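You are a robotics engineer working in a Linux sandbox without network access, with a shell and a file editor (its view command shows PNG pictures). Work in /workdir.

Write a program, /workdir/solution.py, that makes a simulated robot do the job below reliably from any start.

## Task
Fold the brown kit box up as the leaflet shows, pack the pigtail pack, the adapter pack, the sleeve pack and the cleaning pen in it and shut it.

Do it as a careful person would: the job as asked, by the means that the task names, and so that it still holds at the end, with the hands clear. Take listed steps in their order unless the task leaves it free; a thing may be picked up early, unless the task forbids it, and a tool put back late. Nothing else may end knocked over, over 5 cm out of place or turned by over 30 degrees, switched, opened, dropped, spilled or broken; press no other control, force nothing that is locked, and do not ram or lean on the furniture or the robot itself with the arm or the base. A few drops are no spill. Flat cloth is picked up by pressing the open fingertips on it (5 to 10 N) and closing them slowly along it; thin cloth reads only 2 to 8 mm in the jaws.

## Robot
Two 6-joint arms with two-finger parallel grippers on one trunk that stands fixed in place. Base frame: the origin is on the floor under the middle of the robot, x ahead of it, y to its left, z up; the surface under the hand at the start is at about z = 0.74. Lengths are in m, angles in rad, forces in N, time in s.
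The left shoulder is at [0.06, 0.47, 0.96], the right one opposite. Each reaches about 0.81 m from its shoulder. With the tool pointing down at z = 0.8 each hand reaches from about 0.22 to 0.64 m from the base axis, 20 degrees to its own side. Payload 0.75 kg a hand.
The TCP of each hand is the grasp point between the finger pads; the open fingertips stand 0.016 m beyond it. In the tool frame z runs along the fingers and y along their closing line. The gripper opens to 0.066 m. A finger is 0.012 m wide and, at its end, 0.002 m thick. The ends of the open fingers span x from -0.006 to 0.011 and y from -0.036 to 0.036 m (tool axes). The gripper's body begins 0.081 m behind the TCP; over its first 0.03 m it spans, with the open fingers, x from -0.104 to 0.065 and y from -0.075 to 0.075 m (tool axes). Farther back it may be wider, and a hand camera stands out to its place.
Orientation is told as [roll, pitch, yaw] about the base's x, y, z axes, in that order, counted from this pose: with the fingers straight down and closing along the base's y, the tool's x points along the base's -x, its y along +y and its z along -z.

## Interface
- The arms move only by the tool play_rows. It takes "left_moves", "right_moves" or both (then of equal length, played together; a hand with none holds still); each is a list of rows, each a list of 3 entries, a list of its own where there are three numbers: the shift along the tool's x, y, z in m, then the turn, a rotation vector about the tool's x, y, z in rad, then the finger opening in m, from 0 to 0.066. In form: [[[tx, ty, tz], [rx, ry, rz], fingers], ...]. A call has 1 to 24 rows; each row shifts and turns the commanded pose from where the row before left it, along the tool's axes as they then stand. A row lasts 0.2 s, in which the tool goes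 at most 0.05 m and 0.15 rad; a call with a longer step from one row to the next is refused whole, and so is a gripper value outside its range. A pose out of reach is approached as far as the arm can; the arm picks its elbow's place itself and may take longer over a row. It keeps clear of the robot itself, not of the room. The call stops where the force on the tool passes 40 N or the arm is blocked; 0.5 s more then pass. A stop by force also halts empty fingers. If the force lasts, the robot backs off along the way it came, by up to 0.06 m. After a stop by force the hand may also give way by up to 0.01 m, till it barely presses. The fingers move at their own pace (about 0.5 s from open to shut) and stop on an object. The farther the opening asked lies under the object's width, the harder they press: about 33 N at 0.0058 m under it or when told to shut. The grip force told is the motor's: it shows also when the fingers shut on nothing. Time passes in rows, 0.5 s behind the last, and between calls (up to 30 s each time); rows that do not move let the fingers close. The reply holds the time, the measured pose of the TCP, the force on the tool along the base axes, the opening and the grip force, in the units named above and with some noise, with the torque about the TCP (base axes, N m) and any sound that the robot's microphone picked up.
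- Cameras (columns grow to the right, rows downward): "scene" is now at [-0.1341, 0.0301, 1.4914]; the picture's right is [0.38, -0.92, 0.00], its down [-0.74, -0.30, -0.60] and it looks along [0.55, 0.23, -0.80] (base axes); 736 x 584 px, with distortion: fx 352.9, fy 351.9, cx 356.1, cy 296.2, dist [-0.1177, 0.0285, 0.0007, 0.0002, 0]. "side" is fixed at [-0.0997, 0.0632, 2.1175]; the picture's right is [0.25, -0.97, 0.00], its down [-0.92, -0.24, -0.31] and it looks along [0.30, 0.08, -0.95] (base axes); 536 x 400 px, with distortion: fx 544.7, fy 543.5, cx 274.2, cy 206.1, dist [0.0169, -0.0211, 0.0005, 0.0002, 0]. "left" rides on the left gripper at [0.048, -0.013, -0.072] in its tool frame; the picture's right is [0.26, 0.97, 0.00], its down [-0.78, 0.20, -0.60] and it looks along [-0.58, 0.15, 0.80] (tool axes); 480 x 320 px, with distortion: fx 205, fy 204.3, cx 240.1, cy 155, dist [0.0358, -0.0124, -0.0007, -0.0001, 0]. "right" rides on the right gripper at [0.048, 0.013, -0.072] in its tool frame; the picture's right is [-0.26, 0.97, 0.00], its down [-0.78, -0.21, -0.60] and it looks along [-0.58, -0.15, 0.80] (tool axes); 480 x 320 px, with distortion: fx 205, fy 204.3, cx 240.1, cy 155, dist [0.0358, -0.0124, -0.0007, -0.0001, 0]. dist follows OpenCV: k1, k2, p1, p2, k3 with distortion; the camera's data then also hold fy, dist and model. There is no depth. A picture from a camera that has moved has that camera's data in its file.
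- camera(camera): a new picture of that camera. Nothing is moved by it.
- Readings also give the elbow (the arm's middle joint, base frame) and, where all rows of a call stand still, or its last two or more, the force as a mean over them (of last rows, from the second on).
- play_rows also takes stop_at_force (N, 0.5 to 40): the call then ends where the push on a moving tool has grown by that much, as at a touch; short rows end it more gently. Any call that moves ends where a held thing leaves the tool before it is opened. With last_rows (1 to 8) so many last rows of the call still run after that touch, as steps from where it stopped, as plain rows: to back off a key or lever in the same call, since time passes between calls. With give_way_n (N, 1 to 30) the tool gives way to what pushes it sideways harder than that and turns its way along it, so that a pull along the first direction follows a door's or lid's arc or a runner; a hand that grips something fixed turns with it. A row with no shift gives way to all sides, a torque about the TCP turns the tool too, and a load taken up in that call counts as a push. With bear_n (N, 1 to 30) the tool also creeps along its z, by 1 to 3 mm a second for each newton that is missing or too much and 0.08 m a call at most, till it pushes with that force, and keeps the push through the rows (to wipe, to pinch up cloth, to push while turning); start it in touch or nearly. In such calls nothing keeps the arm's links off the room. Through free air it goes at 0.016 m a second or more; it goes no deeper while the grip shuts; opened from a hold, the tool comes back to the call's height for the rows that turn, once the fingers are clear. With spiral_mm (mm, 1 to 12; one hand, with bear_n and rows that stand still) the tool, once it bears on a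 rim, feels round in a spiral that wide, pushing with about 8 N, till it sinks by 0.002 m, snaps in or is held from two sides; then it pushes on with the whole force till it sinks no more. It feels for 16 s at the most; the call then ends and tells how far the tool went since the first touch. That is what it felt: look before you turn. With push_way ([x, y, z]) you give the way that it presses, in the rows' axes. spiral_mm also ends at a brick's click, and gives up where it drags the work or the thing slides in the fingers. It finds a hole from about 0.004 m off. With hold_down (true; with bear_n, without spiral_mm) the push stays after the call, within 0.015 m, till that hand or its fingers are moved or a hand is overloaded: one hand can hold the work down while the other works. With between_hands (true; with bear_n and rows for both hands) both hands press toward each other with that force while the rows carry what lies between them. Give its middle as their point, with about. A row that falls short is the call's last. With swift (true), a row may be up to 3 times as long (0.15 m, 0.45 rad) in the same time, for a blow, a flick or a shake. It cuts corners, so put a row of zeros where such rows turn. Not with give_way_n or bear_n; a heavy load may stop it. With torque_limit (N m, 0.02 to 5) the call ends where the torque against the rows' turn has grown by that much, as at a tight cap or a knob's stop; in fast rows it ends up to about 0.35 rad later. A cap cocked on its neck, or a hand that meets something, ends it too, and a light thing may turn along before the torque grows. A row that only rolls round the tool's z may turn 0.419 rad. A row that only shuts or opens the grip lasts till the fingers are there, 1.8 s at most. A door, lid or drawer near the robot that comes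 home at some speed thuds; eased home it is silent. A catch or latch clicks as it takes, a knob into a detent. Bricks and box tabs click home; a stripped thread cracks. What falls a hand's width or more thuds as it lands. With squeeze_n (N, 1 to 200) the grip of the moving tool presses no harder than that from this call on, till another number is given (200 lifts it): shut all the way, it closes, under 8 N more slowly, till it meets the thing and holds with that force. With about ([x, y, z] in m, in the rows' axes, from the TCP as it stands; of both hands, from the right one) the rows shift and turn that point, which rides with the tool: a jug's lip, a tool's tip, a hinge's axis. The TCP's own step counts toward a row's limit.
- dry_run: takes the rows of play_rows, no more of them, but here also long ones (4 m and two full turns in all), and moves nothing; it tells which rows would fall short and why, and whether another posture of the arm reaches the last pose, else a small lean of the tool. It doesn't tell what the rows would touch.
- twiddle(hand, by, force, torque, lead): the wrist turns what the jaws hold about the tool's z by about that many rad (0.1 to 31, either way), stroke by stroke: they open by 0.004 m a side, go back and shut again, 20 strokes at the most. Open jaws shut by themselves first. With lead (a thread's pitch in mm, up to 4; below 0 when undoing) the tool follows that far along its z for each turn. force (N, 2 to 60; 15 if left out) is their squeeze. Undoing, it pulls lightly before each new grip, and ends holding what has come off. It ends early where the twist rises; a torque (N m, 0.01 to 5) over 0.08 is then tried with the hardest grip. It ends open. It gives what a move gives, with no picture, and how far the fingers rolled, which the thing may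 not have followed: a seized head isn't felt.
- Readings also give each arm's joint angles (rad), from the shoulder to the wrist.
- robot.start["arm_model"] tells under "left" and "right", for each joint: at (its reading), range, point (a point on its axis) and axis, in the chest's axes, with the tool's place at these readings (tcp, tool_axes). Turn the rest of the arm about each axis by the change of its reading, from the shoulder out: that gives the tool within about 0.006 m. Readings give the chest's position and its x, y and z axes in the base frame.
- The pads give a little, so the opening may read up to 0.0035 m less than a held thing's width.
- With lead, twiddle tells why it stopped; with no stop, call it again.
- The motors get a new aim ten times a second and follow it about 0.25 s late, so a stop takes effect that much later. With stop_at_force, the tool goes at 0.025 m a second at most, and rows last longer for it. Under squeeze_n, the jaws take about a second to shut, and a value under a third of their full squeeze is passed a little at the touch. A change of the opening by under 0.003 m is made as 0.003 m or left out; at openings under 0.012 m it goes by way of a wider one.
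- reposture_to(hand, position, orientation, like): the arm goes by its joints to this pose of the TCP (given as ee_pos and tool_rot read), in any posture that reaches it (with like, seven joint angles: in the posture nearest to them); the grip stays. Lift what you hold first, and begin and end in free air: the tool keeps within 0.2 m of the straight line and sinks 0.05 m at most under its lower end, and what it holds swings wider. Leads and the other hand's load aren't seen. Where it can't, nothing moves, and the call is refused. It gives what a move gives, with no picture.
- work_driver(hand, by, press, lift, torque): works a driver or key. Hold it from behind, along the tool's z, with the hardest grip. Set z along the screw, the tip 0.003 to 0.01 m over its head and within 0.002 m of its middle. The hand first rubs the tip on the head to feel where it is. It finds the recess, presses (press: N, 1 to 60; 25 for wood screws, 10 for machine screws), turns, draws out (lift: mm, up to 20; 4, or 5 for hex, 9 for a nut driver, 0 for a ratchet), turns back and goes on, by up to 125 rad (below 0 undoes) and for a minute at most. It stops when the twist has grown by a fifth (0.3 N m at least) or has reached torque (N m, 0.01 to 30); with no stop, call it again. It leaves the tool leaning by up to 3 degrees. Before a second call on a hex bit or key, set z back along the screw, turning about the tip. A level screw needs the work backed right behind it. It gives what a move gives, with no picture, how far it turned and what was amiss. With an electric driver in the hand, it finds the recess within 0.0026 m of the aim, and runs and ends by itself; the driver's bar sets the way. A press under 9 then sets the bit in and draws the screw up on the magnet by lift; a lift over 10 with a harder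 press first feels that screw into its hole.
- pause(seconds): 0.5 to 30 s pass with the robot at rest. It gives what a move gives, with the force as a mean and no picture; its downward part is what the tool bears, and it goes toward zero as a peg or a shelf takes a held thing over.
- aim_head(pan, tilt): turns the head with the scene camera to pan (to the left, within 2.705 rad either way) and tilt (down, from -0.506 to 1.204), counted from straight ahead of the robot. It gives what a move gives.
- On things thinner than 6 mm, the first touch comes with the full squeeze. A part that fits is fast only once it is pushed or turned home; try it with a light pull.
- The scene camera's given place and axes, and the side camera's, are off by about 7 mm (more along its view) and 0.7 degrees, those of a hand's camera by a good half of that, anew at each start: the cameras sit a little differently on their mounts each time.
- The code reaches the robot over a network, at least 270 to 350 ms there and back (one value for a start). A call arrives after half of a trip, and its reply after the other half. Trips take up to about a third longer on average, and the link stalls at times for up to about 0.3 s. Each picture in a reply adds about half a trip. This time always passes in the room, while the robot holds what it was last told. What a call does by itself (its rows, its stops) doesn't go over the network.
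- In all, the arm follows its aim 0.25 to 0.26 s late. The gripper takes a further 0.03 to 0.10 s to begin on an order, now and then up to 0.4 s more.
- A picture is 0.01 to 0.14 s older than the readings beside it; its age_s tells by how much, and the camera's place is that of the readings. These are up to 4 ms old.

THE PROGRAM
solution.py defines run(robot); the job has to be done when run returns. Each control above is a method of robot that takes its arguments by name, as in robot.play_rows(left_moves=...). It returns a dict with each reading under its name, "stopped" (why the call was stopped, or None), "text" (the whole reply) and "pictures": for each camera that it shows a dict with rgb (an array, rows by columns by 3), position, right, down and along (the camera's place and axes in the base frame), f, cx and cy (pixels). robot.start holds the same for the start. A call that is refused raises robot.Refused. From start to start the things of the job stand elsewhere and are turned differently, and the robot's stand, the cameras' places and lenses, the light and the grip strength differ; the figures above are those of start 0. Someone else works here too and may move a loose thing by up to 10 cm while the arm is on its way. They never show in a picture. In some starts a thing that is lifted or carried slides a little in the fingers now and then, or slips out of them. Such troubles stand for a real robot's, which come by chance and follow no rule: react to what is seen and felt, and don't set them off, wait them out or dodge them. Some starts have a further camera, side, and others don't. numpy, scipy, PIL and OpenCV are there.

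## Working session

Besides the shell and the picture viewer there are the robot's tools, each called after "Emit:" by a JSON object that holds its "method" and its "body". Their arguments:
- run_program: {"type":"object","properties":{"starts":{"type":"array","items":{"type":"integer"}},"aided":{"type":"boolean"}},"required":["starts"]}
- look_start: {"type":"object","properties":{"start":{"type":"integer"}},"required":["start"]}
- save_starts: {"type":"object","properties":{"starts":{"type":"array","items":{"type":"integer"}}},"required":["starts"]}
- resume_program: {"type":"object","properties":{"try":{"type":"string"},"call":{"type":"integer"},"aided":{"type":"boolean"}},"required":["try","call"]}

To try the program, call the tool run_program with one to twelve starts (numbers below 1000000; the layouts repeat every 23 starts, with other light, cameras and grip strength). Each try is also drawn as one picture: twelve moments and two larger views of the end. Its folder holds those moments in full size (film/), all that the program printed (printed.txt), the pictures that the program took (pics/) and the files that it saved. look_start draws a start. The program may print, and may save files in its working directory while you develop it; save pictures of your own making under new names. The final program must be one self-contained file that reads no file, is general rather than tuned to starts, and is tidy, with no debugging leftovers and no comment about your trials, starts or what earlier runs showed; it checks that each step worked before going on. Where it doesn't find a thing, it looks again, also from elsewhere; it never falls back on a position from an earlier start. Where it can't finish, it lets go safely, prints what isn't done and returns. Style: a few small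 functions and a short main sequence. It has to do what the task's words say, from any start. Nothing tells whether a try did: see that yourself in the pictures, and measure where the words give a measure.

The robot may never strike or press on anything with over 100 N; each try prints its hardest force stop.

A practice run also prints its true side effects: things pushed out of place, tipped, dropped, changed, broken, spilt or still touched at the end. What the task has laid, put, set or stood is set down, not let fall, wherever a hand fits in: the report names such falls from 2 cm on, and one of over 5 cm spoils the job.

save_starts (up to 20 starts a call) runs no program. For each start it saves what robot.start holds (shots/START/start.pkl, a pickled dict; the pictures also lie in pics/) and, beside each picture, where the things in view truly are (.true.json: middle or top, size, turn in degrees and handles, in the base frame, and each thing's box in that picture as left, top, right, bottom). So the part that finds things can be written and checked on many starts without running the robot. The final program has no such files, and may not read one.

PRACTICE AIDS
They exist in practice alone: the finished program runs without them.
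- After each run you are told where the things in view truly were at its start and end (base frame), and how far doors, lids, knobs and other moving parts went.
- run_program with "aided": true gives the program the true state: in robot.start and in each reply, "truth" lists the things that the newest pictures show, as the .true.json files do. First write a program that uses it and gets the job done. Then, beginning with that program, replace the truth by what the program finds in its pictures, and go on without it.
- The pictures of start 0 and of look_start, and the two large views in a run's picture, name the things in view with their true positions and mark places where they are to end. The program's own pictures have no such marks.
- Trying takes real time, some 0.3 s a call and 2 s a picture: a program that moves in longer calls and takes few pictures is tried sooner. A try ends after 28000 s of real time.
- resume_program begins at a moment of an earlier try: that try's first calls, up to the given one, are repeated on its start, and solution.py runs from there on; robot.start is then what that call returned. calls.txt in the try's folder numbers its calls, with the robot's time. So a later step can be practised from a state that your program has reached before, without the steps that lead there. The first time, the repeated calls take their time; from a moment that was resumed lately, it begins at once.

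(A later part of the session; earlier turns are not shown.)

```bash
cd /workdir; ls; cat src/65_front.py; cat dev/e45.py
```

```text
dev
mk.py
old
pics
runs
shots
solution.py
src
start0


# ---------------------------------------------------------------- the front wall

FLOOR = Hold("left", (0, 10, 6), tool(0, 30, -90))
TRAY = {"near side": 90, "far side": 90, "near front ear": 90, "far front ear": 90, "front wall": 90, "wall top": 90, "inner wall": 90}


def crease_wall_top(rig):
    """Lift the inner wall and push it over close to its root, so that the narrow wall top takes the fold."""
    left, right = rig.arms
    hold(rig, FLOOR)
    lift(rig, right, "wall top", 57, tool(90), angle=48)
    rig.go(right, finger(crease_frame(rig.box, "wall top"), tool(90), 80, 25, 52))
    rig.folds.update({"wall top": 10, "inner wall": 10})
    locate(rig)
    let_go(rig, left)
    rig.go(left, spot(rig.box, (20, -126, 16), tool(0, 42, -90)))
    press(rig, left, spot(rig.box, (20, -126, 5), tool(0, 42, -90)), 22)
    bend_root(rig)
    aside(rig, right)
    rig.folds.update({"wall top": 45, "inner wall": 20})
    snap(rig, 'creased', left)


def bend_root(rig):
    right = rig.right
    mark = partial(finger, crease_frame(rig.box, "wall top", -15), tool(90), lean=52)

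    def at_root(a, force):
        radius = np.interp(a, (30, 115), (18, 23))
        return mark(radius * cos(a), radius * sin(a), push=(-force * sin(a), 0, force * cos(a)))

    work(rig, right, [mark(66, 5), mark(40, 5), mark(22, 7)], 8)
    snap(rig, 'under gf %.1f' % right.grip_force, right, mark.args[0])
    for part in ((30, 40), (50, 60), (70, 80), (90, 100), (110, 120)):
        work(rig, right, [at_root(a, 9) for a in part], 4, wait=1)
        snap(rig, 'root gf %.1f' % right.grip_force, right, mark.args[0])
    work(rig, right, [at_root(120, 0), mark(15, 22), mark(60, 25)], 8)


def raise_front(rig):
    """Push the front wall upright and pin its top in the V of the fingers."""
    right = rig.right
    lift(rig, right, "front wall", 56, tool(90), -15, lean=30, clear=36)
    mark = partial(finger, crease_frame(rig.box, "front wall", -15), tool(90), grip=66)
    work(rig, right, [mark(64, 5, 35)], 10)
    work(rig, right, [mark(44 * cos(a) + 1.5 * sin(a), 1.5 + 44 * sin(a) - 1.5 * cos(a), max(35, 13 + a / 2), (-2 * sin(a), 0, 0)) for a in range(10, 91, 10)], 8)
    work(rig, right, [mark(1.5, 46, 58, (-2, 0, 0), grip=grip) for grip in (50, 35, 22)] + [mark(1.5, 47, 58, (-2, 0, -9), grip=13)], 5, wait=1)
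    snap(rig, 'pinned', right)


def pinch_side(rig, arm, s):
    """Stand a side upright between the fingers."""
    hop(rig, arm, spot(rig.box, (s * 91.5, 30, 22), tool(90, 15, -90)), OPEN)
    work(rig, arm, [Mark(arm.goal, grip=0)], 4, wait=3)
    set_grip(rig, arm, 30)
    snap(rig, 'side', rig.right)


def roll_in(rig):
    """Roll the inner wall over the ears with one finger, and squeeze it home against the front wall."""
    left, right = rig.arms
    mark = partial(finger, crease_frame(rig.box, "front wall", -15), tool(90), grip=66)
    base = crease_frame(rig.box, "front wall", 45)

    def on_inner_wall(b, grip, force=3.5, gap=0):
        r = np.interp(b, (0, 60), (40, 44))
        x, z = -6.9 - r * cos(b) - (1.5 + gap) * sin(b), 54.5 - r * sin(b) + (1.5 + gap) * cos(b)
        return finger(base, tool(90), x, z, np.interp(b, (0, 60), (-30, -22)), (force * sin(b), 0, -force * cos(b) - 1), grip, -1)

    hop(rig, left, on_inner_wall(0, 58, 0, 20).pose, 0.058, 100)
    work(rig, left, [on_inner_wall(b, 58) for b in (0, 15, 30, 45)] + [on_inner_wall(64, 44)], 6)
    snap(rig, '64', left, base)
    work(rig, right, [mark(1.5, 47, 58, grip=13), mark(8, 50, 58, grip=30)], 5)
    work(rig, left, [Mark(frame(position=0.008 * base[:3, :3] @ (cos(22), 0, sin(22))) @ left.pose, 2 * Z, 0.01)], 3, wait=3)
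    snap(rig, 'squeezed', left, base)
    for wider in (3, 3, 18):
        left.grip = left.width + wider / 1000
        rig.move({left: [Mark(left.goal, -4 * Z)]}, wait=2)
    rig.go(left, raised(left.goal, 100), step=0.02)
    rig.go(right, mark(25, 65, 58, grip=40), step=0.008)
    aside(rig, right)
    snap(rig, 'rolled', left)


def lock_front(rig):
    """Raise the front wall, roll the inner wall in and press its tabs into the floor."""
    crease_wall_top(rig)
    hold(rig, FLOOR)
    raise_front(rig)
    for s in (-1, 1):
        pinch_side(rig, rig.left, s)
    rig.heard = ""
    roll_in(rig)
    rig.folds.update(TRAY)
    hold(rig, Hold("left", (0, -85, 56), tool(90, 10, -90), 20))
    snap(rig, 'pressed', rig.left)
    aside(rig, rig.left)
    debug('heard', rig.heard.count('click'))
    if "click" not in rig.heard:
        raise Failed("the tabs did not click into the floor")
def trial(rig,L,R):
    crease_wall_top(rig)
    hold(rig, FLOOR)
    raise_front(rig)
    for s in (-1, 1):
        pinch_side(rig, rig.left, s)
    roll_in(rig)
```

```bash
cd /workdir; cat src/59_moves.py src/60_fold.py
```

```text
# ---------------------------------------------------------------- moves about the box (lengths in mm, angles in degrees)

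def spot(base, point, rotation, side=0.0):
    """The tool pose with the fingertips, or a point aside of them, at a point of a frame."""
    return base @ tip_at(np.divide(point, 1000), rotation, side / 1000)


def pushing(pose, base, force, grip=None):
    return Mark(pose, base[:3, :3] @ force, grip)


def raised(pose, height):
    """The pose straight above, with the fingertips at least so high over the table."""
    return frame(pose[:3, :3], pose[:3, 3] + Z * max(0, TABLE + height / 1000 - place(pose, Z * TIP)[2]))


def work(rig, arm, marks, step, **options):
    """Take one hand through marks, by so many mm a row."""
    if not rig.move({arm: marks}, step / 1000, **options):
        raise Failed(f"the {arm.name} hand was stopped: {rig.reply['stopped']}")


def set_grip(rig, arm, opening, squeeze=200):
    arm.grip = min(opening / 1000, OPEN)
    rig.move({arm: [Mark(arm.goal, arm.push)]}, wait=2 if squeeze == 200 else 4, squeeze_n=squeeze)


def let_go(rig, arm):
    """Ease off what a hand presses on."""
    if arm.push.any():
        work(rig, arm, [arm.goal, frame(position=0.01 * Z) @ arm.goal], 5)


def hop(rig, arm, pose, grip, height=85):
    """Go up, over and down to a pose."""
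    let_go(rig, arm)
    rig.go(arm, raised(arm.goal, height))
    rig.go(arm, raised(pose, height), grip=grip)
    work(rig, arm, [pose], 16)


def aside(rig, arm):
    """Take a hand out of the way."""
    let_go(rig, arm)
    if np.linalg.norm(between(arm.goal, parked(arm))) > 0.05:
        rig.go(arm, raised(arm.goal, 110), parked(arm))


def other(rig, arm):
    return rig.left if arm is rig.right else rig.right


class Hold(NamedTuple):
    """Where and how a hand presses the box on the table with shut fingertips."""
    hand: str
    point: tuple
    rotation: np.ndarray
    force: float = 22

    def on(self, rig):
        return getattr(rig, self.hand), spot(np.eye(4), self.point, self.rotation), 0

    def pose(self, rig, box):
        """The tool's pose for a pose of the box, in another attitude where the hand has no room."""
        tip = place(box, np.divide(self.point, 1000))
        rotation = reaching(rig, getattr(rig, self.hand), [tip], box[:3, :3] @ self.rotation)
        if rotation is None:
            raise Failed(f"the {self.hand} hand does not reach the box")
        return tip_at(tip, rotation)


def press(rig, arm, pose, force):
    """Press down at a pose; the second half of the force is set by what the first half reads."""
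    work(rig, arm, [Mark(pose, arm.push), Mark(pose, -force / 2 * Z)], 4, wait=1)
    more = np.clip(force + 4 - arm.force[2], -4, force / 2 + 2)
    work(rig, arm, [Mark(pose, arm.push - more * Z)], 4)
    debug('   pressed', arm.name, force, round(more, 1), arm.force)


def hold(rig, how):
    """Press on the box, after a last look from just above whether it is still there."""
    arm = getattr(rig, how.hand)
    for _ in range(3):
        hop(rig, arm, frame(position=0.014 * Z) @ how.pose(rig, rig.box), 0, max(85, how.point[2] + 50))
        if locate(rig) < 0.015:
            return press(rig, arm, spot(rig.box, how.point, rig.box[:3, :3].T @ arm.goal[:3, :3]), how.force)
    raise Failed("the box does not stay in its place")


def brace(rig, arm, base, force=4):
    """Let a hand that presses on the card lean against a push that will come toward a crease."""
    work(rig, arm, [Mark(arm.goal, arm.push[2] * Z + force * base[:3, 0])], 4)


def slide(rig, holds, target):
    """Draw the box to a pose with the hands that press on it, each led by the table's friction."""
    way, paths = between(rig.box, target), {}
    parts = np.linspace(0, 1, 2 + int((np.linalg.norm(way[3:]) + 0.25 * abs(way[2])) / 0.008))
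    for how in holds:
        arm = getattr(rig, how.hand)
        tips = np.array([place(rig.box @ nudge(way * part) @ np.linalg.solve(rig.box, arm.goal), Z * TIP) for part in parts])
        turning = between(arm.goal, how.pose(rig, target))[:3]
        poses = [tip_at(tip, arm.goal[:3, :3] @ turn(turning * part)) for tip, part in zip(tips, parts)]
        leads = 0.3 * unit(np.gradient(tips, axis=0))
        paths[arm] = [Mark(pose, how.force * lead + arm.push[2] * Z) for pose, lead in zip(poses, leads)] + [Mark(poses[-1], arm.push[2] * Z)]
    rig.move(paths, 0.012)
    rig.box = target


def bring(rig, target, holder, helper=None):
    """Slide the box to a pose and keep hold of it there. It takes a second hand to turn it."""
    arm = getattr(rig, holder.hand)
    for _ in range(4):
        if not arm.push.any() or np.linalg.norm(1000 * place(np.linalg.solve(rig.box, arm.pose), Z * TIP) - holder.point) > 12:
            hold(rig, holder)
        way = between(rig.box, target)
        if helper and abs(way[2]) > np.radians(4):
            hold(rig, helper)
            slide(rig, [holder, helper], target)
            aside(rig, other(rig, arm))
        elif np.linalg.norm(way[3:]) > 0.006:
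            slide(rig, [holder], frame(rig.box[:3, :3], target[:3, 3]))
        else:
            return
        locate(rig)
    if np.linalg.norm(between(rig.box, target)[3:]) > 0.02:
        raise Failed("the box could not be slid")


# ---------------------------------------------------------------- folding a panel that lies flat

def crease_frame(box, name, along=0):
    """The frame on the table under a flat panel's hinge, with x across the panel."""
    _, point, bearing, _ = PANELS[name]
    return box @ frame(turn(Z * np.radians(bearing)), np.r_[point, 0] / 1000) @ frame(position=Y * along / 1000)


def finger(base, attitude, x, z, lean=5, push=(0, 0, 0), grip=56, outer=1):
    """The mark for the outer (or the inner) fingertip at a point of a crease's frame, leant from an attitude toward the hinge."""
    rotation = turn(Y * np.radians(lean)) @ attitude
    return pushing(spot(base, (x, 0, z), rotation, outer * grip / 2 * np.sign(rotation[0, 1])), base, push, grip / 1000)


def stroke(rig, arm, mark, width, angle):
    """Bear on a panel's edge with one finger and carry it up without a halt. Tells whether the finger still feels it."""
    outside = arm.goal
    seat = [mark(width, -0.5, push=(-force, 0, -3)) for force in (0, 6)]
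    work(rig, arm, [Mark(frame(position=-0.0125 * Z) @ outside, -3 * Z), *seat], 4, wait=1)
    snap(rig, 'seated gf %.1f' % arm.grip_force, arm, mark.args[0], ())
    work(rig, arm, [mark(width * cos(a), width * sin(a), push=(-6, 0, 0)) for a in np.linspace(0, angle, angle // 4)[1:]], 8)
    kept = arm.grip_force > 1.5
    snap(rig, 'lifted gf %.1f' % arm.grip_force, arm, mark.args[0], ())
    work(rig, arm, [mark(width * cos(angle), width * sin(angle)), frame(position=Z * (width * sin(angle) - 12) / 1000) @ outside, outside], 10)
    return kept


def lift(rig, arm, name, width, attitude, along=0, angle=36, lean=5, clear=9):
    """Lift a panel's edge so that its crease sets a little; the other hand holds the box down."""
    brace(rig, other(rig, arm), crease_frame(rig.box, name))
    for _ in range(6):
        locate(rig)
        mark = partial(finger, crease_frame(rig.box, name, along), attitude, lean=lean)
        hop(rig, arm, mark(width + clear, 12).pose, 0.056)
        if stroke(rig, arm, mark, width, angle):
            return snap(rig, 'set', arm, mark.args[0])
    raise Failed(f"the {name} could not be lifted")


def push_over(rig, arm, base, width, attitude, angle, leans=(8, 8)):
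    """Get a finger under a lifted panel and push it round its hinge."""
    mark = partial(finger, base, attitude)

    def under(a, force=3):
        radius = width - min(0.3 * a, 11)
        x, z = radius * cos(a) + 1.5 * sin(a), 1.5 + radius * sin(a) - 1.5 * cos(a)
        push = -force * sin(a) - np.interp(a, (30, 60), (6, 0)) * (force > 0), 0, force * cos(a) * (a > 10)
        return mark(x, max(z, 3), np.interp(a, (0, angle), leans), push)

    work(rig, arm, [mark(width + 10, 5, leans[0]), under(0, 0)] + [under(a) for a in np.linspace(0, angle, angle // 8)], 8, wait=1)
    if angle > 160:
        work(rig, arm, [under(angle, 9)], 8, wait=1)
    snap(rig, 'folded gf %.1f' % arm.grip_force, arm, base)
    work(rig, arm, [under(a, 0) for a in np.linspace(angle, 0.5 * angle, 6)] + [mark(width * cos(0.5 * angle) + 22, width - 8, leans[0])], 12)


# ---------------------------------------------------------------- sides and ears

FRONT_END = Hold("right", (0, -178, 6), tool(-10, 38, 80), 16)
FLOOR_FRONT = Hold("right", (0, -72, 6), tool(-10, 38, 80))
BACK_WALL = Hold("left", (70, 120, 6), tool(0, 20, -90), 14)
LID = Hold("left", (0, 230, 6), tool(0, 25, -90), 14)


def side_station(rig, name, s):
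    edge = finger(crease_frame(np.eye(4), name, 20 * s), tool(90 * s), 61, 0).pose
    return station(rig, 0.372 - 0.027 * s, 0.195, (rig.left, edge, 0.056), FLOOR_FRONT.on(rig))


def raise_sides(rig):
    left = rig.left
    bring(rig, side_station(rig, "far side", 1), FRONT_END, BACK_WALL)
    for name, s in (("far side", 1), ("near side", -1)):
        bring(rig, side_station(rig, name, s), FLOOR_FRONT, LID)
        lift(rig, left, name, 53.2, tool(90 * s), 20 * s)
        push_over(rig, left, crease_frame(rig.box, name, 20 * s), 53.2, tool(90 * s), 132)
        rig.folds[name] = 68
        aside(rig, left)
        snap(rig, name, left)


def fold_ear(rig, arm, sx, sy, angle):
    """Sweep an ear round with one finger, then squeeze it toward its side so that it stays in."""
    def behind(a, upright, gap, grip):
        up, inward = np.array([sx * cos(upright), 0, sin(upright)]), np.array([-sx * sin(upright), 0, cos(upright)])
        way, back = cos(a) * sy * Y + sin(a) * inward, sin(a) * sy * Y - cos(a) * inward
        point = np.array([sx * 91.5, sy * 88.2, 1.5]) + 26 * up + 35 * way + gap * back
        return Mark(spot(rig.box, point, tool(sx * sy * min(a * 2 / 3, 90)), sy * grip / 2), grip=grip / 1000)

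    hop(rig, arm, behind(0, 72, 27, 66).pose, OPEN)
    stages = np.array([(0, 72, 16, 66), (90, 72, 9, 62), (135, 78, 4, 40), (150, 86, 3, 26), (168, 90, 2, 13)])
    sweep = [behind(a, *(np.interp(a, stages[:, 0], s) for s in stages.T[1:])) for a in np.linspace(0, angle, angle // 11)]
    rig.move({arm: sweep}, 0.009, wait=1)
    snap(rig, 'ear', arm)
    work(rig, arm, [sweep[-3], raised(sweep[-3].pose, 70)], 8)
    rig.folds[("near" if sx < 0 else "far") + (" front ear" if sy < 0 else " back ear")] = 0.57 * (angle - 11)


def fold_ears(rig):
    ears = [(rig.left, spot(np.eye(4), (x, -120, 26), tool()), OPEN) for x in (-115, 115)]
    bring(rig, station(rig, 0.36, 0.195, FRONT_END.on(rig), *ears), FRONT_END, LID)
    for sy, angle in ((-1, 122), (1, 170)):
        for sx in (-1, 1):
            locate(rig)
            fold_ear(rig, rig.left, sx, sy, angle)
    aside(rig, rig.right)
    snap(rig, 'ears', rig.left)
```

Emit:
{"method": "resume_program", "body": {"try": "085_start12", "call": 170, "aided": true}}

```text
start 12: the program ran to its end; ended at 490 s after 103 calls; force stops 0; side effects: none; picture: runs/087_start12/film.png
truly, at the start (base frame, m): brown kit box middle [0.375, 0.16, 0.741], turned 11.0 degrees; pigtail pack middle [0.317, -0.119, 0.75], turned 172.0 degrees; brown kit box inside top [0.375, 0.162, 0.743], turned 11.0 degrees; adapter pack middle [0.568, -0.152, 0.751], turned 118.0 degrees; sleeve pack middle [0.394, -0.238, 0.749], turned 94.0 degrees; cleaning pen middle [0.237, -0.176, 0.749], turned -106.0 degrees; brown kit box left side middle [0.259, 0.137, 0.741], turned to 0.0 degrees (shut 90.0, open 0.0); brown kit box left front ear middle [0.282, 0.021, 0.741], turned to -0.0 degrees (shut 90.0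, open 0.0); brown kit box inner wall middle [0.41, -0.014, 0.741], turned to -0.0 degrees (shut 90.0, open 0.0); brown kit box front wall middle [0.398, 0.044, 0.741], turned to -0.0 degrees (shut 90.0, open 0.0); brown kit box wall top middle [0.404, 0.015, 0.741], turned to -0.0 degrees (shut 90.0, open 0.0); brown kit box left back ear middle [0.236, 0.252, 0.741], turned to 0.0 degrees (shut 90.0, open 0.0); brown kit box back wall middle [0.352, 0.276, 0.741], turned to -0.0 degrees (shut 90.0, open 0.0); brown kit box right side middle [0.491, 0.183, 0.741], turned to 0.0 degrees (shut 90.0, open 0.0); brown kit box right front ear middle [0.514, 0.068, 0.741], turned to -0.0 degrees (shut 90.0, open 0.0); brown kit box right back ear middle [0.468, 0.298, 0.741], turned to 0.0 degrees (shut 90.0, open 0.0)
truly, at the end (base frame, m): brown kit box middle [0.38, 0.214, 0.742], turned -10.0 degrees; pigtail pack middle [0.317, -0.119, 0.75], turned 172.0 degrees; brown kit box inside top [0.38, 0.216, 0.743], turned -10.0 degrees; adapter pack middle [0.568, -0.152, 0.751], turned 118.0 degrees; sleeve pack middle [0.394, -0.238, 0.749], turned 94.0 degrees; cleaning pen middle [0.237, -0.176, 0.749], turned -106.0 degrees; brown kit box inner wall middle [0.362, 0.114, 0.802], turned to 53.8 degrees (shut 90.0, open 0.0); brown kit box wall top middle [0.358, 0.091, 0.786], turned to 46.9 degrees (shut 90.0, open 0.0); brown kit box right front ear middle [0.433, 0.107, 0.775], turned to 74.6 degrees (shut 90.0, open 0.0); brown kit box front wall middle [0.361, 0.107, 0.762], turned to 50.0 degrees (shut 90.0, open 0.0); brown kit box left front ear middle [0.293, 0.132, 0.775], turned to 74.6 degrees (shut 90.0, open 0.0); brown kit box right side middle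 [0.477, 0.197, 0.767], turned to 74.2 degrees (shut 90.0, open 0.0); brown kit box left side middle [0.283, 0.231, 0.767], turned to 74.2 degrees (shut 90.0, open 0.0); brown kit box right back ear middle [0.464, 0.286, 0.775], turned to 94.1 degrees (shut 90.0, open 0.0); leaflet middle [0.638, 0.142, 0.873], turned -90.0 degrees; brown kit box left back ear middle [0.326, 0.312, 0.775], turned to 92.0 degrees (shut 90.0, open 0.0)
truly, parts that move: brown kit box left side turns from 90 (shut) to 0 (open) degrees: 0 at the start, 0 to 131.8 on the way, 74.2 at the end; brown kit box left front ear turns from 90 (shut) to 0 (open) degrees: -0 at the start, -0 to 116.1 on the way, 74.6 at the end; brown kit box inner wall turns from 90 (shut) to 0 (open) degrees: -0 at the start, -0 to 109.5 on the way, 53.8 at the end; brown kit box front wall turns from 90 (shut) to 0 (open) degrees: -0 at the start, -0.4 to 90.9 on the way, 50 at the end; brown kit box wall top turns from 90 (shut) to 0 (open) degrees: -0 at the start, -0.1 to 94 on the way, 46.9 at the end; brown kit box left back ear turns from 90 (shut) to 0 (open) degrees: 0 at the start, 0 to 169.5 on the way, 92 at the end; brown kit box back wall turns from 90 (shut) to 0 (open) degrees: -0 at the start, -1.1 to 1 on the way, -0 at the end; brown kit box right side turns from 90 (shut) to 0 (open) degrees: 0 at the start, 0 to 126.4 on the way, 74.2 at the end
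```

```bash
cd /workdir; dev/l 087; cat dev/l; cat src/05_debug.py
```

```text
## 087_start12
located [0.362 0.195] -0.4 {} [301, 301] [0.362 0.194 0] Rs=64 RBe=95 LBe=93 Ls=71 RFe=63 LFe=61
 348 seated gf 6.0 [0.362 0.193 0] [57  0 -1] [-1  0  4] F [20 -7  1] w58.0 
 351 lifted gf 2.0 [0.362 0.193 0] IW=45 WT=18 [31  0 46] [-26  -1  52] F [18 -6  4] w56.9 
 354 set [0.362 0.193 0] IW=19 WT=3 [68  3 11] [12  3 16] F [-1  1  3] w56.2 
 370 under gf 0.3 [0.362 0.193 0] [24  3  4] [-11   3  48] F [ 6 -4  3] w56.2 
 374 root gf 4.5 [0.362 0.193 0] IW=41 WT=22 [13  1 15] [-22   1  60] F [  9   1 -10] w57.3 
 376 root gf 3.9 [0.362 0.193 0] WT=37 [ 9  1 18] [-26   0  64] F [  7   3 -10] w57.3 
 379 root gf 1.7 [0.362 0.193 0] WT=76 [ -7 -11  26] [-42 -12  71] F [10 -4  4] w56.6 
 381 root gf 0.5 [0.362 0.193 0] IW=38 WT=88 LFe=68 RFe=68 [-12 -11  25] [-46 -12  70] F [14 -3  7] w56.4 
 384 root gf 0.1 [0.367 0.195 -2] IW=31 WT=94 [-16  -9  25] [-50  -9  69] F [ 28 -12  22] w56.0 
 392 creased [0.367 0.196 -2] WT=52 IW=21 RFe=64 LFe=62 [  22 -124    2] F [-4  5 30] w0.0 
 420 seated gf 2.9 [0.367 0.195 -2] FW=5 [53 -2  3] [ 4 -3 31] F [ 8 -1  0] w56.9 
 423 lifted gf 2.2 [0.367 0.195 -2] FW=36 [43 -2 30] [-6 -3 58] F [ 5  0 -5] w56.9 
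 426 set [0.367 0.195 -2] WT=49 FW=13 [96  1 10] [47  1 38] F [ 2 -2  2] w56.2 
 435 pinned [0.367 0.195 -2] WT=42 FW=91 IW=14 LFe=109 RFe=110 Ls=66 [-14 -92  48] [-14 -84  61] F [ 0  0 15] w15.2 
 449 side [0.367 0.195 -2] WT=50 Ls=87 LFe=90 RFe=113 [-15 -92  47] [-15 -84  60] F [ 0 -1 15] w15.2 
 458 side [0.367 0.196 -2] WT=74 Rs=88 FW=88 RFe=90 [-15 -93  44] [-15 -86  56] F [ 1  0 12] w14.6 
 469 64 [0.368 0.194 -3 tilt 1] WT=93 IW=65 [21 -4 35] [-19  -4  18] F [-7 -5  6] w43.7 
 475 squeezed [0.369 0.184 -3 tilt 1] WT=71 IW=109 [20 -4 35] [ 5 -3 29] F [-3 -3  4] w15.9 
 489 rolled [0.380 0.214 -10] IW=54 WT=47 RFe=75 FW=50 LFe=75 Rs=74 Ls=74 [  39 -123  110] [ 39 -89  96] F [ 1 -1 -4] w36.7 
#!/bin/bash
# l RUN [pattern]: the log, without the routine lines
for d in /workdir/runs/$1*; do echo "## $(basename $d)"; grep -v "^   [cas]\|^   pig\|^   pressed\|^station\|^saved\|^calibration\|^\[\|^ \[\|^leaflet\|^blocking \[\] " $d/log.txt | awk '!/^located/ || /[A-Za-z]=|\{.+\}/' | cut -c1-165 | grep "${2:-.}"; done
import pickle, os, time
import numpy as np
np.set_printoptions(suppress=True, linewidth=220, precision=4)
AIDED = [False]; TRUTH = {}
def debug(*a):
    with open('log.txt', 'a') as f: print(*a, file=f)
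def plain(o):
    if isinstance(o, (list, tuple)): return [plain(i) for i in o]
    if isinstance(o, dict): return {k: plain(v) for k, v in o.items()}
    if type(o).__name__ == 'View': return dict(view=1, rgb=o.rgb, pose=o.pose, arm=o.arm.name if o.arm else None, q=o.q, f=o.focus[0], fy=o.focus[1], cx=o.centre[0], cy=o.centre[1], dist=o.dist)
    if type(o).__name__ == 'Arm': return dict(o.__dict__)
    return o
def keep(name, o): pickle.dump(plain(o), open(name + '.pkl', 'wb'))
SHORT = {'left side':'Ls','right side':'Rs','left front ear':'LFe','right front ear':'RFe','left back ear':'LBe','right back ear':'RBe','front wall':'FW','wall top':'WT','inner wall':'IW','back wall':'BW','lid':'Lid','left lid wing':'Lw','right lid wing':'Rw','lid flap':'Fl'}
LAST = {}
def truth_line(truth):
    """the box and the folds that changed since they were last told"""
    out = []
    for t in truth or []:
        n = t['name'].replace('brown kit box', '').strip()
        if n == '': out.insert(0, '[%.3f %.3f %d%s]' % (*t['centre'][:2], t['yaw'], ' tilt %d' % t['tilt'] if t['tilt'] else ''))
        elif n in SHORT and abs(t['now'] - LAST.get(n, 0)) > 2.5: out.append('%s=%.0f' % (SHORT[n], t['now'])); LAST[n] = t['now']
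    return ' '.join(out)
def truth_box(rig): return truth_line(rig.seen.get('truth'))
def tips(arm, base): return [(place(np.linalg.inv(base) @ arm.pose, (0, s * arm.width / 2, TIP)) * 1000).round().astype(int) for s in ((-1, 1) if arm.width > .003 else (0,))]
def snap(rig, tag, arm, base=None, cams=('scene',)):
    T = {}
    if rig.robot.start.get('truth'):
        for c in cams + (arm.name,):
            for t in rig.robot.camera(camera=c).get('truth') or []: T[t['name']] = t
    base = rig.box if base is None else base
    debug('%4.0f' % rig.reply['time_s'], tag, truth_line(list(T.values())), *tips(arm, base), 'F', (base[:3, :3].T @ arm.force).round().astype(int), 'w%.1f' % (arm.width * 1000), (rig.reply['stopped'] or '')[:80], *[l for l in rig.reply['text'].split('\n') if 'sound' in l or 'heard' in l or 'reach' in l])
def things(rig):
    inv = np.linalg.inv(rig.box)
    debug([(t['name'][:3], (1000 * place(inv, t['centre'])).round().tolist(), t['yaw'], t['tilt']) for t in rig.robot.camera(camera='scene').get('truth') or [] if 'box' not in t['name']])
def save_rig(rig, name='rig'):
    pickle.dump(dict(arms=[dict(a.__dict__) for a in rig.arms], rest={k: v for k, v in rig.__dict__.items() if k not in ('robot', 'arms', 'left', 'right', 'seen')}), open(name + '.pkl', 'wb'))
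    debug('saved', name, 'at time', getattr(rig, 'reply', {}).get('time_s'))
def load_rig(robot, blob):
    import base64, zlib
    d = pickle.loads(zlib.decompress(base64.b64decode(blob)))
    rig = Rig.__new__(Rig); rig.robot = robot; rig.folds = {}; rig.__dict__.update(d['rest'])
    rig.arms = [Arm.__new__(Arm) for _ in range(2)]
    for a, s in zip(rig.arms, d['arms']): a.__dict__.update(s)
    rig.left, rig.right = rig.arms
    return rig
def log(rig, rows, options):
    if rig.reply['stopped'] or 'reach' in rig.reply['text']: debug('   STOP', rig.reply['time_s'], rig.reply['stopped'], *[l for l in rig.reply['text'].split('\n') if 'reach' in l])
    with open('moves.pkl', 'ab') as f:
        pickle.dump(dict(box=rig.box, t=rig.reply['time_s'], stopped=rig.reply['stopped'], text=rig.reply['text'], options=options, n={k: len(v) for k, v in rows.items()}, arms={a.name: dict(q=a.q, aim=a.aim, slack=a.slack, push=a.push, command=a.command, force=a.force, pose=a.pose, bend=a.bend, grip=a.grip, width=a.width) for a in rig.arms}, rest=dict(box=rig.box, folds=rig.folds, items=rig.items, packed=rig.packed)), f)
def log_look(rig, reply, view):
    rig.seen = reply
    with open('looks.pkl', 'ab') as f:
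        pickle.dump(dict(t=reply.get('time_s'), box=rig.box, folds=dict(rig.folds), truth=reply.get('truth'), arm=view.arm.name if view.arm else None, pose=view.pose, leaflet=rig.leaflet), f)
```

```bash
cd /workdir; ls runs/087_start12/pics | tail -30; cat runs/087_start12/calls.txt | tail -42 | cut -c1-150; dev/l 057 | tail -20; dev/l 058 | tail -20
```

```text
271_right.json
271_right.png
273_scene.json
273_scene.png
274_right.json
274_right.png
278_scene.json
278_scene.png
279_right.json
279_right.png
286_scene.json
286_scene.png
287_right.json
287_right.png
293_scene.json
293_scene.png
294_right.json
294_right.png
299_scene.json
299_scene.png
300_left.json
300_left.png
303_scene.json
303_scene.png
304_left.json
304_left.png
311_scene.json
311_scene.png
312_left.json
312_left.png
232 423.1 s camera
233 426.1 s play_rows
234 426.4 s camera
235 427.0 s camera
236 428.6 s play_rows
237 431.7 s play_rows
238 434.6 s play_rows
239 434.9 s camera
240 435.5 s camera
241 438.7 s play_rows
242 439.9 s play_rows
243 443.4 s play_rows
244 445.1 s play_rows
245 447.2 s play_rows
246 448.8 s play_rows
247 449.2 s camera
248 449.7 s camera
249 451.1 s play_rows
250 453.2 s play_rows
251 454.8 s play_rows
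252 456.9 s play_rows
253 458.5 s play_rows
254 458.9 s camera
255 459.4 s camera
256 461.1 s play_rows
257 464.5 s play_rows
258 465.6 s play_rows
259 469.2 s play_rows
260 469.6 s camera
261 470.1 s camera
262 472.4 s play_rows
263 475.2 s play_rows
264 475.6 s camera
265 476.1 s camera
266 478.5 s play_rows
267 479.9 s play_rows
268 481.4 s play_rows
269 483.1 s play_rows
270 484.7 s play_rows
271 488.8 s play_rows
272 489.2 s camera
273 489.8 s camera
## 057_start7
## 058_start7grep: /workdir/runs/057_start7/log.txt: No such file or directory
grep: /workdir/runs/058_start7/log.txt: No such file or directory
```

```bash
cd /workdir; cat src/20_arm.py
```

```text
# ---------------------------------------------------------------- arms

JOINTS = [0, 1, 3, 4, 5, 6]
SLACK = np.array([2.9, 11.3, 7.3, 2.5, 3.5, 2]) * 1e-3  # how far each joint trails its command
STIFFNESS = np.array([43, 265, 227, 78, 37, 10.4])  # N m per rad


class Mark(NamedTuple):
    """A true tool pose, the force that the fingertips are to put on things there, and the opening."""
    pose: np.ndarray
    push: np.ndarray = np.zeros(3)
    grip: float = None

    def toward(self, other, part):
        step = between(self.pose, other.pose)
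        grip = None if other.grip is None else self.grip + (other.grip - self.grip) * part
        return Mark(self.pose @ nudge(step * part), self.push + (other.push - self.push) * part, grip)


class Arm:
    """One arm's kinematics, with the errors of its readings and what it was last told."""

    def __init__(self, name, reading):
        model = reading["arm_model"][name]
        chest = np.array(reading["chest position"])
        self.name = name
        self.axes = unit(np.array(model["axis"])[JOINTS])
        self.points = np.array(model["point"])[JOINTS] + chest
        self.rest = np.array(model["at"])[JOINTS]
        self.limits = np.array(model["range"])[JOINTS]
        self.home = frame(turn(turn_of(np.transpose(model["tool_axes"]))), model["tcp"] + chest)
        self.offset = np.zeros(6)
        self.grip = OPEN
        self.read(reading)
        self.mount = np.linalg.solve(self.read_pose, camera_pose(reading["pictures"][name]))
        self.restart()

    def chain(self, q):
        """The tool's pose, the joints' axes and a point on each."""
        pose, axes, points = np.eye(4), [], []
        for axis, point, angle in zip(self.axes, self.points, q - self.rest):
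            axes.append(pose[:3, :3] @ axis)
            points.append(place(pose, point))
            pose = pose @ hinge(axis, point, angle)
        return pose @ self.home, np.array(axes), np.array(points)

    def solve(self, pose, q):
        """The joint angles near q for a tool pose, or None."""
        for _ in range(40):
            now, axes, points = self.chain(q)
            miss = np.r_[turn_of(pose[:3, :3] @ now[:3, :3].T), pose[:3, 3] - now[:3, 3]]
            if np.abs(miss).max() < 2e-5:
                return q
            jac = np.c_[axes, np.cross(axes, now[:3, 3] - points)].T
            step = np.linalg.solve(jac.T @ jac + 1e-6 * np.eye(6), jac.T @ miss)
            q = q + step * min(1, 0.4 / np.abs(step).max())
        return None

    def read(self, reading):
        rotation = Rotation.from_euler("xyz", reading[self.name + "_tool_rot"]).as_matrix()
        self.read_pose = frame(rotation @ tool(), reading[self.name + "_ee_pos"])
        self.q = np.array(reading[self.name + "_joint angles"])[JOINTS]
        finer = self.solve(self.read_pose, self.q)
        if finer is not None and np.abs(finer - self.q).max() < 0.02:
            self.q = finer
        self.force = np.array(reading[self.name + "_force"])
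        self.width, self.grip_force = reading[self.name + "_grip_width"], reading[self.name + "_grip_force"]

    def restart(self):
        """The commanded pose is the measured one: at the start and after a stop."""
        self.command, self.aim = self.chain(self.q)[0], self.q
        self.slack, self.bend = np.zeros((2, 6))
        self.push = np.zeros(3)

    @property
    def pose(self):
        """Where the tool truly is."""
        return self.chain(self.q + self.offset)[0]

    @property
    def goal(self):
        """Where the tool is meant to be."""
        return self.chain(self.aim + self.offset)[0]

    def within_limits(self, q):
        return q is not None and np.all(np.abs(q - self.offset - self.limits.mean(1)) < np.ptp(self.limits, axis=1) / 2 - 0.04)

    def posture(self, pose):
        """The true joint angles for a tool pose with the wrist unflipped, or None."""
        for spin in (0, 2, -2):
            q = self.solve(pose, np.r_[self.rest[:3], 0, 1.2, spin])
            if q is not None:
                q[5] = (q[5] + np.pi) % (2 * np.pi) - np.pi
                if self.within_limits(q) and q[4] > 0.15:
                    return q
        return None

    def plan(self, marks, step):
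        """Joint readings, pushes and openings, row by row, on straight lines through marks."""
        last, q, path = Mark(self.goal, self.push, self.grip), self.aim + self.offset, []
        for mark in marks:
            mark = mark if isinstance(mark, Mark) else Mark(mark)
            mark = mark._replace(grip=last.grip if mark.grip is None else mark.grip)
            leg = self.straight(q, last, mark, step) or [(joints, mark.push, mark.grip) for joints in self.swing(q, mark.pose)]
            last, q = mark, leg[-1][0]
            path += [(joints - self.offset, push, grip) for joints, push, grip in leg]
        return path

    def straight(self, q, start, end, step):
        """The rows from one mark to the next, or None where the joints can't follow or the turn is wide."""
        turning, shift = np.linalg.norm(between(start.pose, end.pose).reshape(2, 3), axis=1)
        count, leg = 1 + int(max(shift / step, turning / min(0.12, 16 * step), np.linalg.norm(end.push - start.push) / 3.1)), []
        for part in np.arange(1, count + 1) / count:
            now = start.toward(end, part)
            q = self.solve(now.pose, q)
            if turning > 1.5 or not self.within_limits(q):
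                return None
            leg.append((q, now.push, now.grip))
        return leg

    def swing(self, q, pose):
        """Rows for a wide turn in free air: it goes by the joints, so that the wrist turns the right way round, and arches a little."""
        def arched(part):
            joints = q + part * (end - q)
            over = self.chain(joints)[0]
            over[2, 3] = max(over[2, 3], np.interp(part, (0, 1), heights) + 0.025 * np.sin(np.pi * part))
            higher = self.solve(over, joints)
            return higher if self.within_limits(higher) else joints

        end = self.posture(pose)
        heights = [self.chain(q)[0][2, 3], pose[2, 3]]
        if end is None or min(heights) < TABLE + 0.075:
            raise Failed(f"the {self.name} hand does not reach {pose[:3, 3].round(3)}")
        poses = [self.chain(arched(part))[0] for part in np.linspace(0, 1, 9)]
        steps = np.array([between(a, b) for a, b in zip(poses, poses[1:])])
        count = 1 + int(8 * np.linalg.norm(steps.reshape(-1, 2, 3) / [[0.13], [0.038]], axis=2).max())
        return [arched(part) for part in np.arange(1, count + 1) / count]

    def row(self, q, push, grip):
        """The row that takes the joints to q, led by their slack, by the shoulder's sag and by what a push bends them."""
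        pose, axes, points = self.chain(q)
        levers = np.cross(axes, place(pose, Z * TIP) - points)
        bend = levers @ push / STIFFNESS
        self.slack = np.clip(self.slack + (q + bend - self.aim - self.bend) / 0.003, -1, 1)
        self.bend, self.push, self.grip = bend, push, grip
        lead = self.slack * SLACK
        reach = np.linalg.norm(place(pose, Z * -0.1)[:2] - points[1, :2])
        lead[1] += (reach - 0.37) * (0.03 * self.slack[1] - 0.047) - 0.003
        command = self.chain(q + bend + lead)[0]
        step = between(self.command, command)
        step *= min(1, 0.049 / (np.linalg.norm(step[3:]) + 1e-9), 0.149 / (np.linalg.norm(step[:3]) + 1e-9))
        self.command, self.aim = self.command @ nudge(step), q
        return [step[3:].tolist(), step[:3].tolist(), float(self.grip)]


class Rig:
    """The robot: its two arms, its cameras and what is known of the box."""

    def __init__(self, robot):
        self.robot = robot
        self.left, self.right = self.arms = [Arm(name, robot.start) for name in ("left", "right")]
        self.head_error = np.eye(4)
        self.box, self.folds = on_table(0.35, 0.15, 0), {}
        self.leaflet, self.items, self.packed = None, {}, set()
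        self.heard = ""

    def note(self, reply):
        self.reply = reply
        self.heard += reply["text"]
        for arm in self.arms:
            arm.read(reply)
        return reply

    def move(self, paths, step=0.035, wait=0, **options):
        """Take each arm through its poses. Tells whether the way was gone without a stop."""
        plans = {arm: arm.plan(marks, step) for arm, marks in paths.items()}
        count = max(map(len, plans.values())) + wait
        for first in range(0, count, 24):
            rows = {arm.name + "_moves": [arm.row(*plan[min(k, len(plan) - 1)]) for k in range(first, min(first + 24, count))]
                    for arm, plan in plans.items()}
            reply = self.note(self.robot.play_rows(**rows, **options))
            log(self, rows, options)
            if reply["stopped"] or "out of reach" in reply["text"]:
                holding = {arm: [Mark(arm.goal, arm.push)] for arm in self.arms if arm not in plans and arm.push.any()}
                for arm in self.arms if reply["stopped"] else plans:
                    arm.restart()
                if holding and reply["stopped"]:
                    self.move(holding, 0.004)
                    self.reply = reply
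                return False
        return True

    def go(self, arm, *poses, grip=None, step=0.035, wait=0):
        """Move one arm through free air."""
        arm.grip = arm.grip if grip is None else grip
        if not self.move({arm: poses}, step, wait):
            raise Failed(f"the {arm.name} hand was stopped on its way: {self.reply['stopped']}")

    def look(self, arm=None):
        """A picture from a hand, or from the head."""
        name = arm.name if arm else "scene"
        reply = self.robot.camera(camera=name)
        picture = reply["pictures"][name]
        view = View(picture, arm.pose @ arm.mount if arm else camera_pose(picture) @ self.head_error, arm)
        log_look(self, reply, view)
        return view
```

```bash
cd /workdir/dev; ls ../runs/087_start12/pics | grep png | tail -14 | tr '\n' ' '; cat sheet.py; python3 sheet.py 087 2 299 300 303 304
```

```text
273_scene.png 274_right.png 278_scene.png 279_right.png 286_scene.png 287_right.png 293_scene.png 294_right.png 299_scene.png 300_left.png 303_scene.png 304_left.png 311_scene.png 312_left.png import sys,glob,cv2
from u import grid
run=glob.glob('/workdir/runs/%s*'%sys.argv[1])[0]
ims=[]
for a in sys.argv[3:]:
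    n,*crop=a.split(':')
    f=glob.glob(f'{run}/pics/{n}*.png') or glob.glob(f'{run}/film/{n}*.png'); im=cv2.imread(f[0])
    if crop:
        x,y,w,h=map(int,crop[0].split(',')); im=cv2.resize(im[y:y+h,x:x+w],(480,int(480*h/w)),interpolation=cv2.INTER_CUBIC)
    ims.append(im)
cv2.imwrite('/workdir/dev/a.png',grid(ims,int(sys.argv[2])))
```

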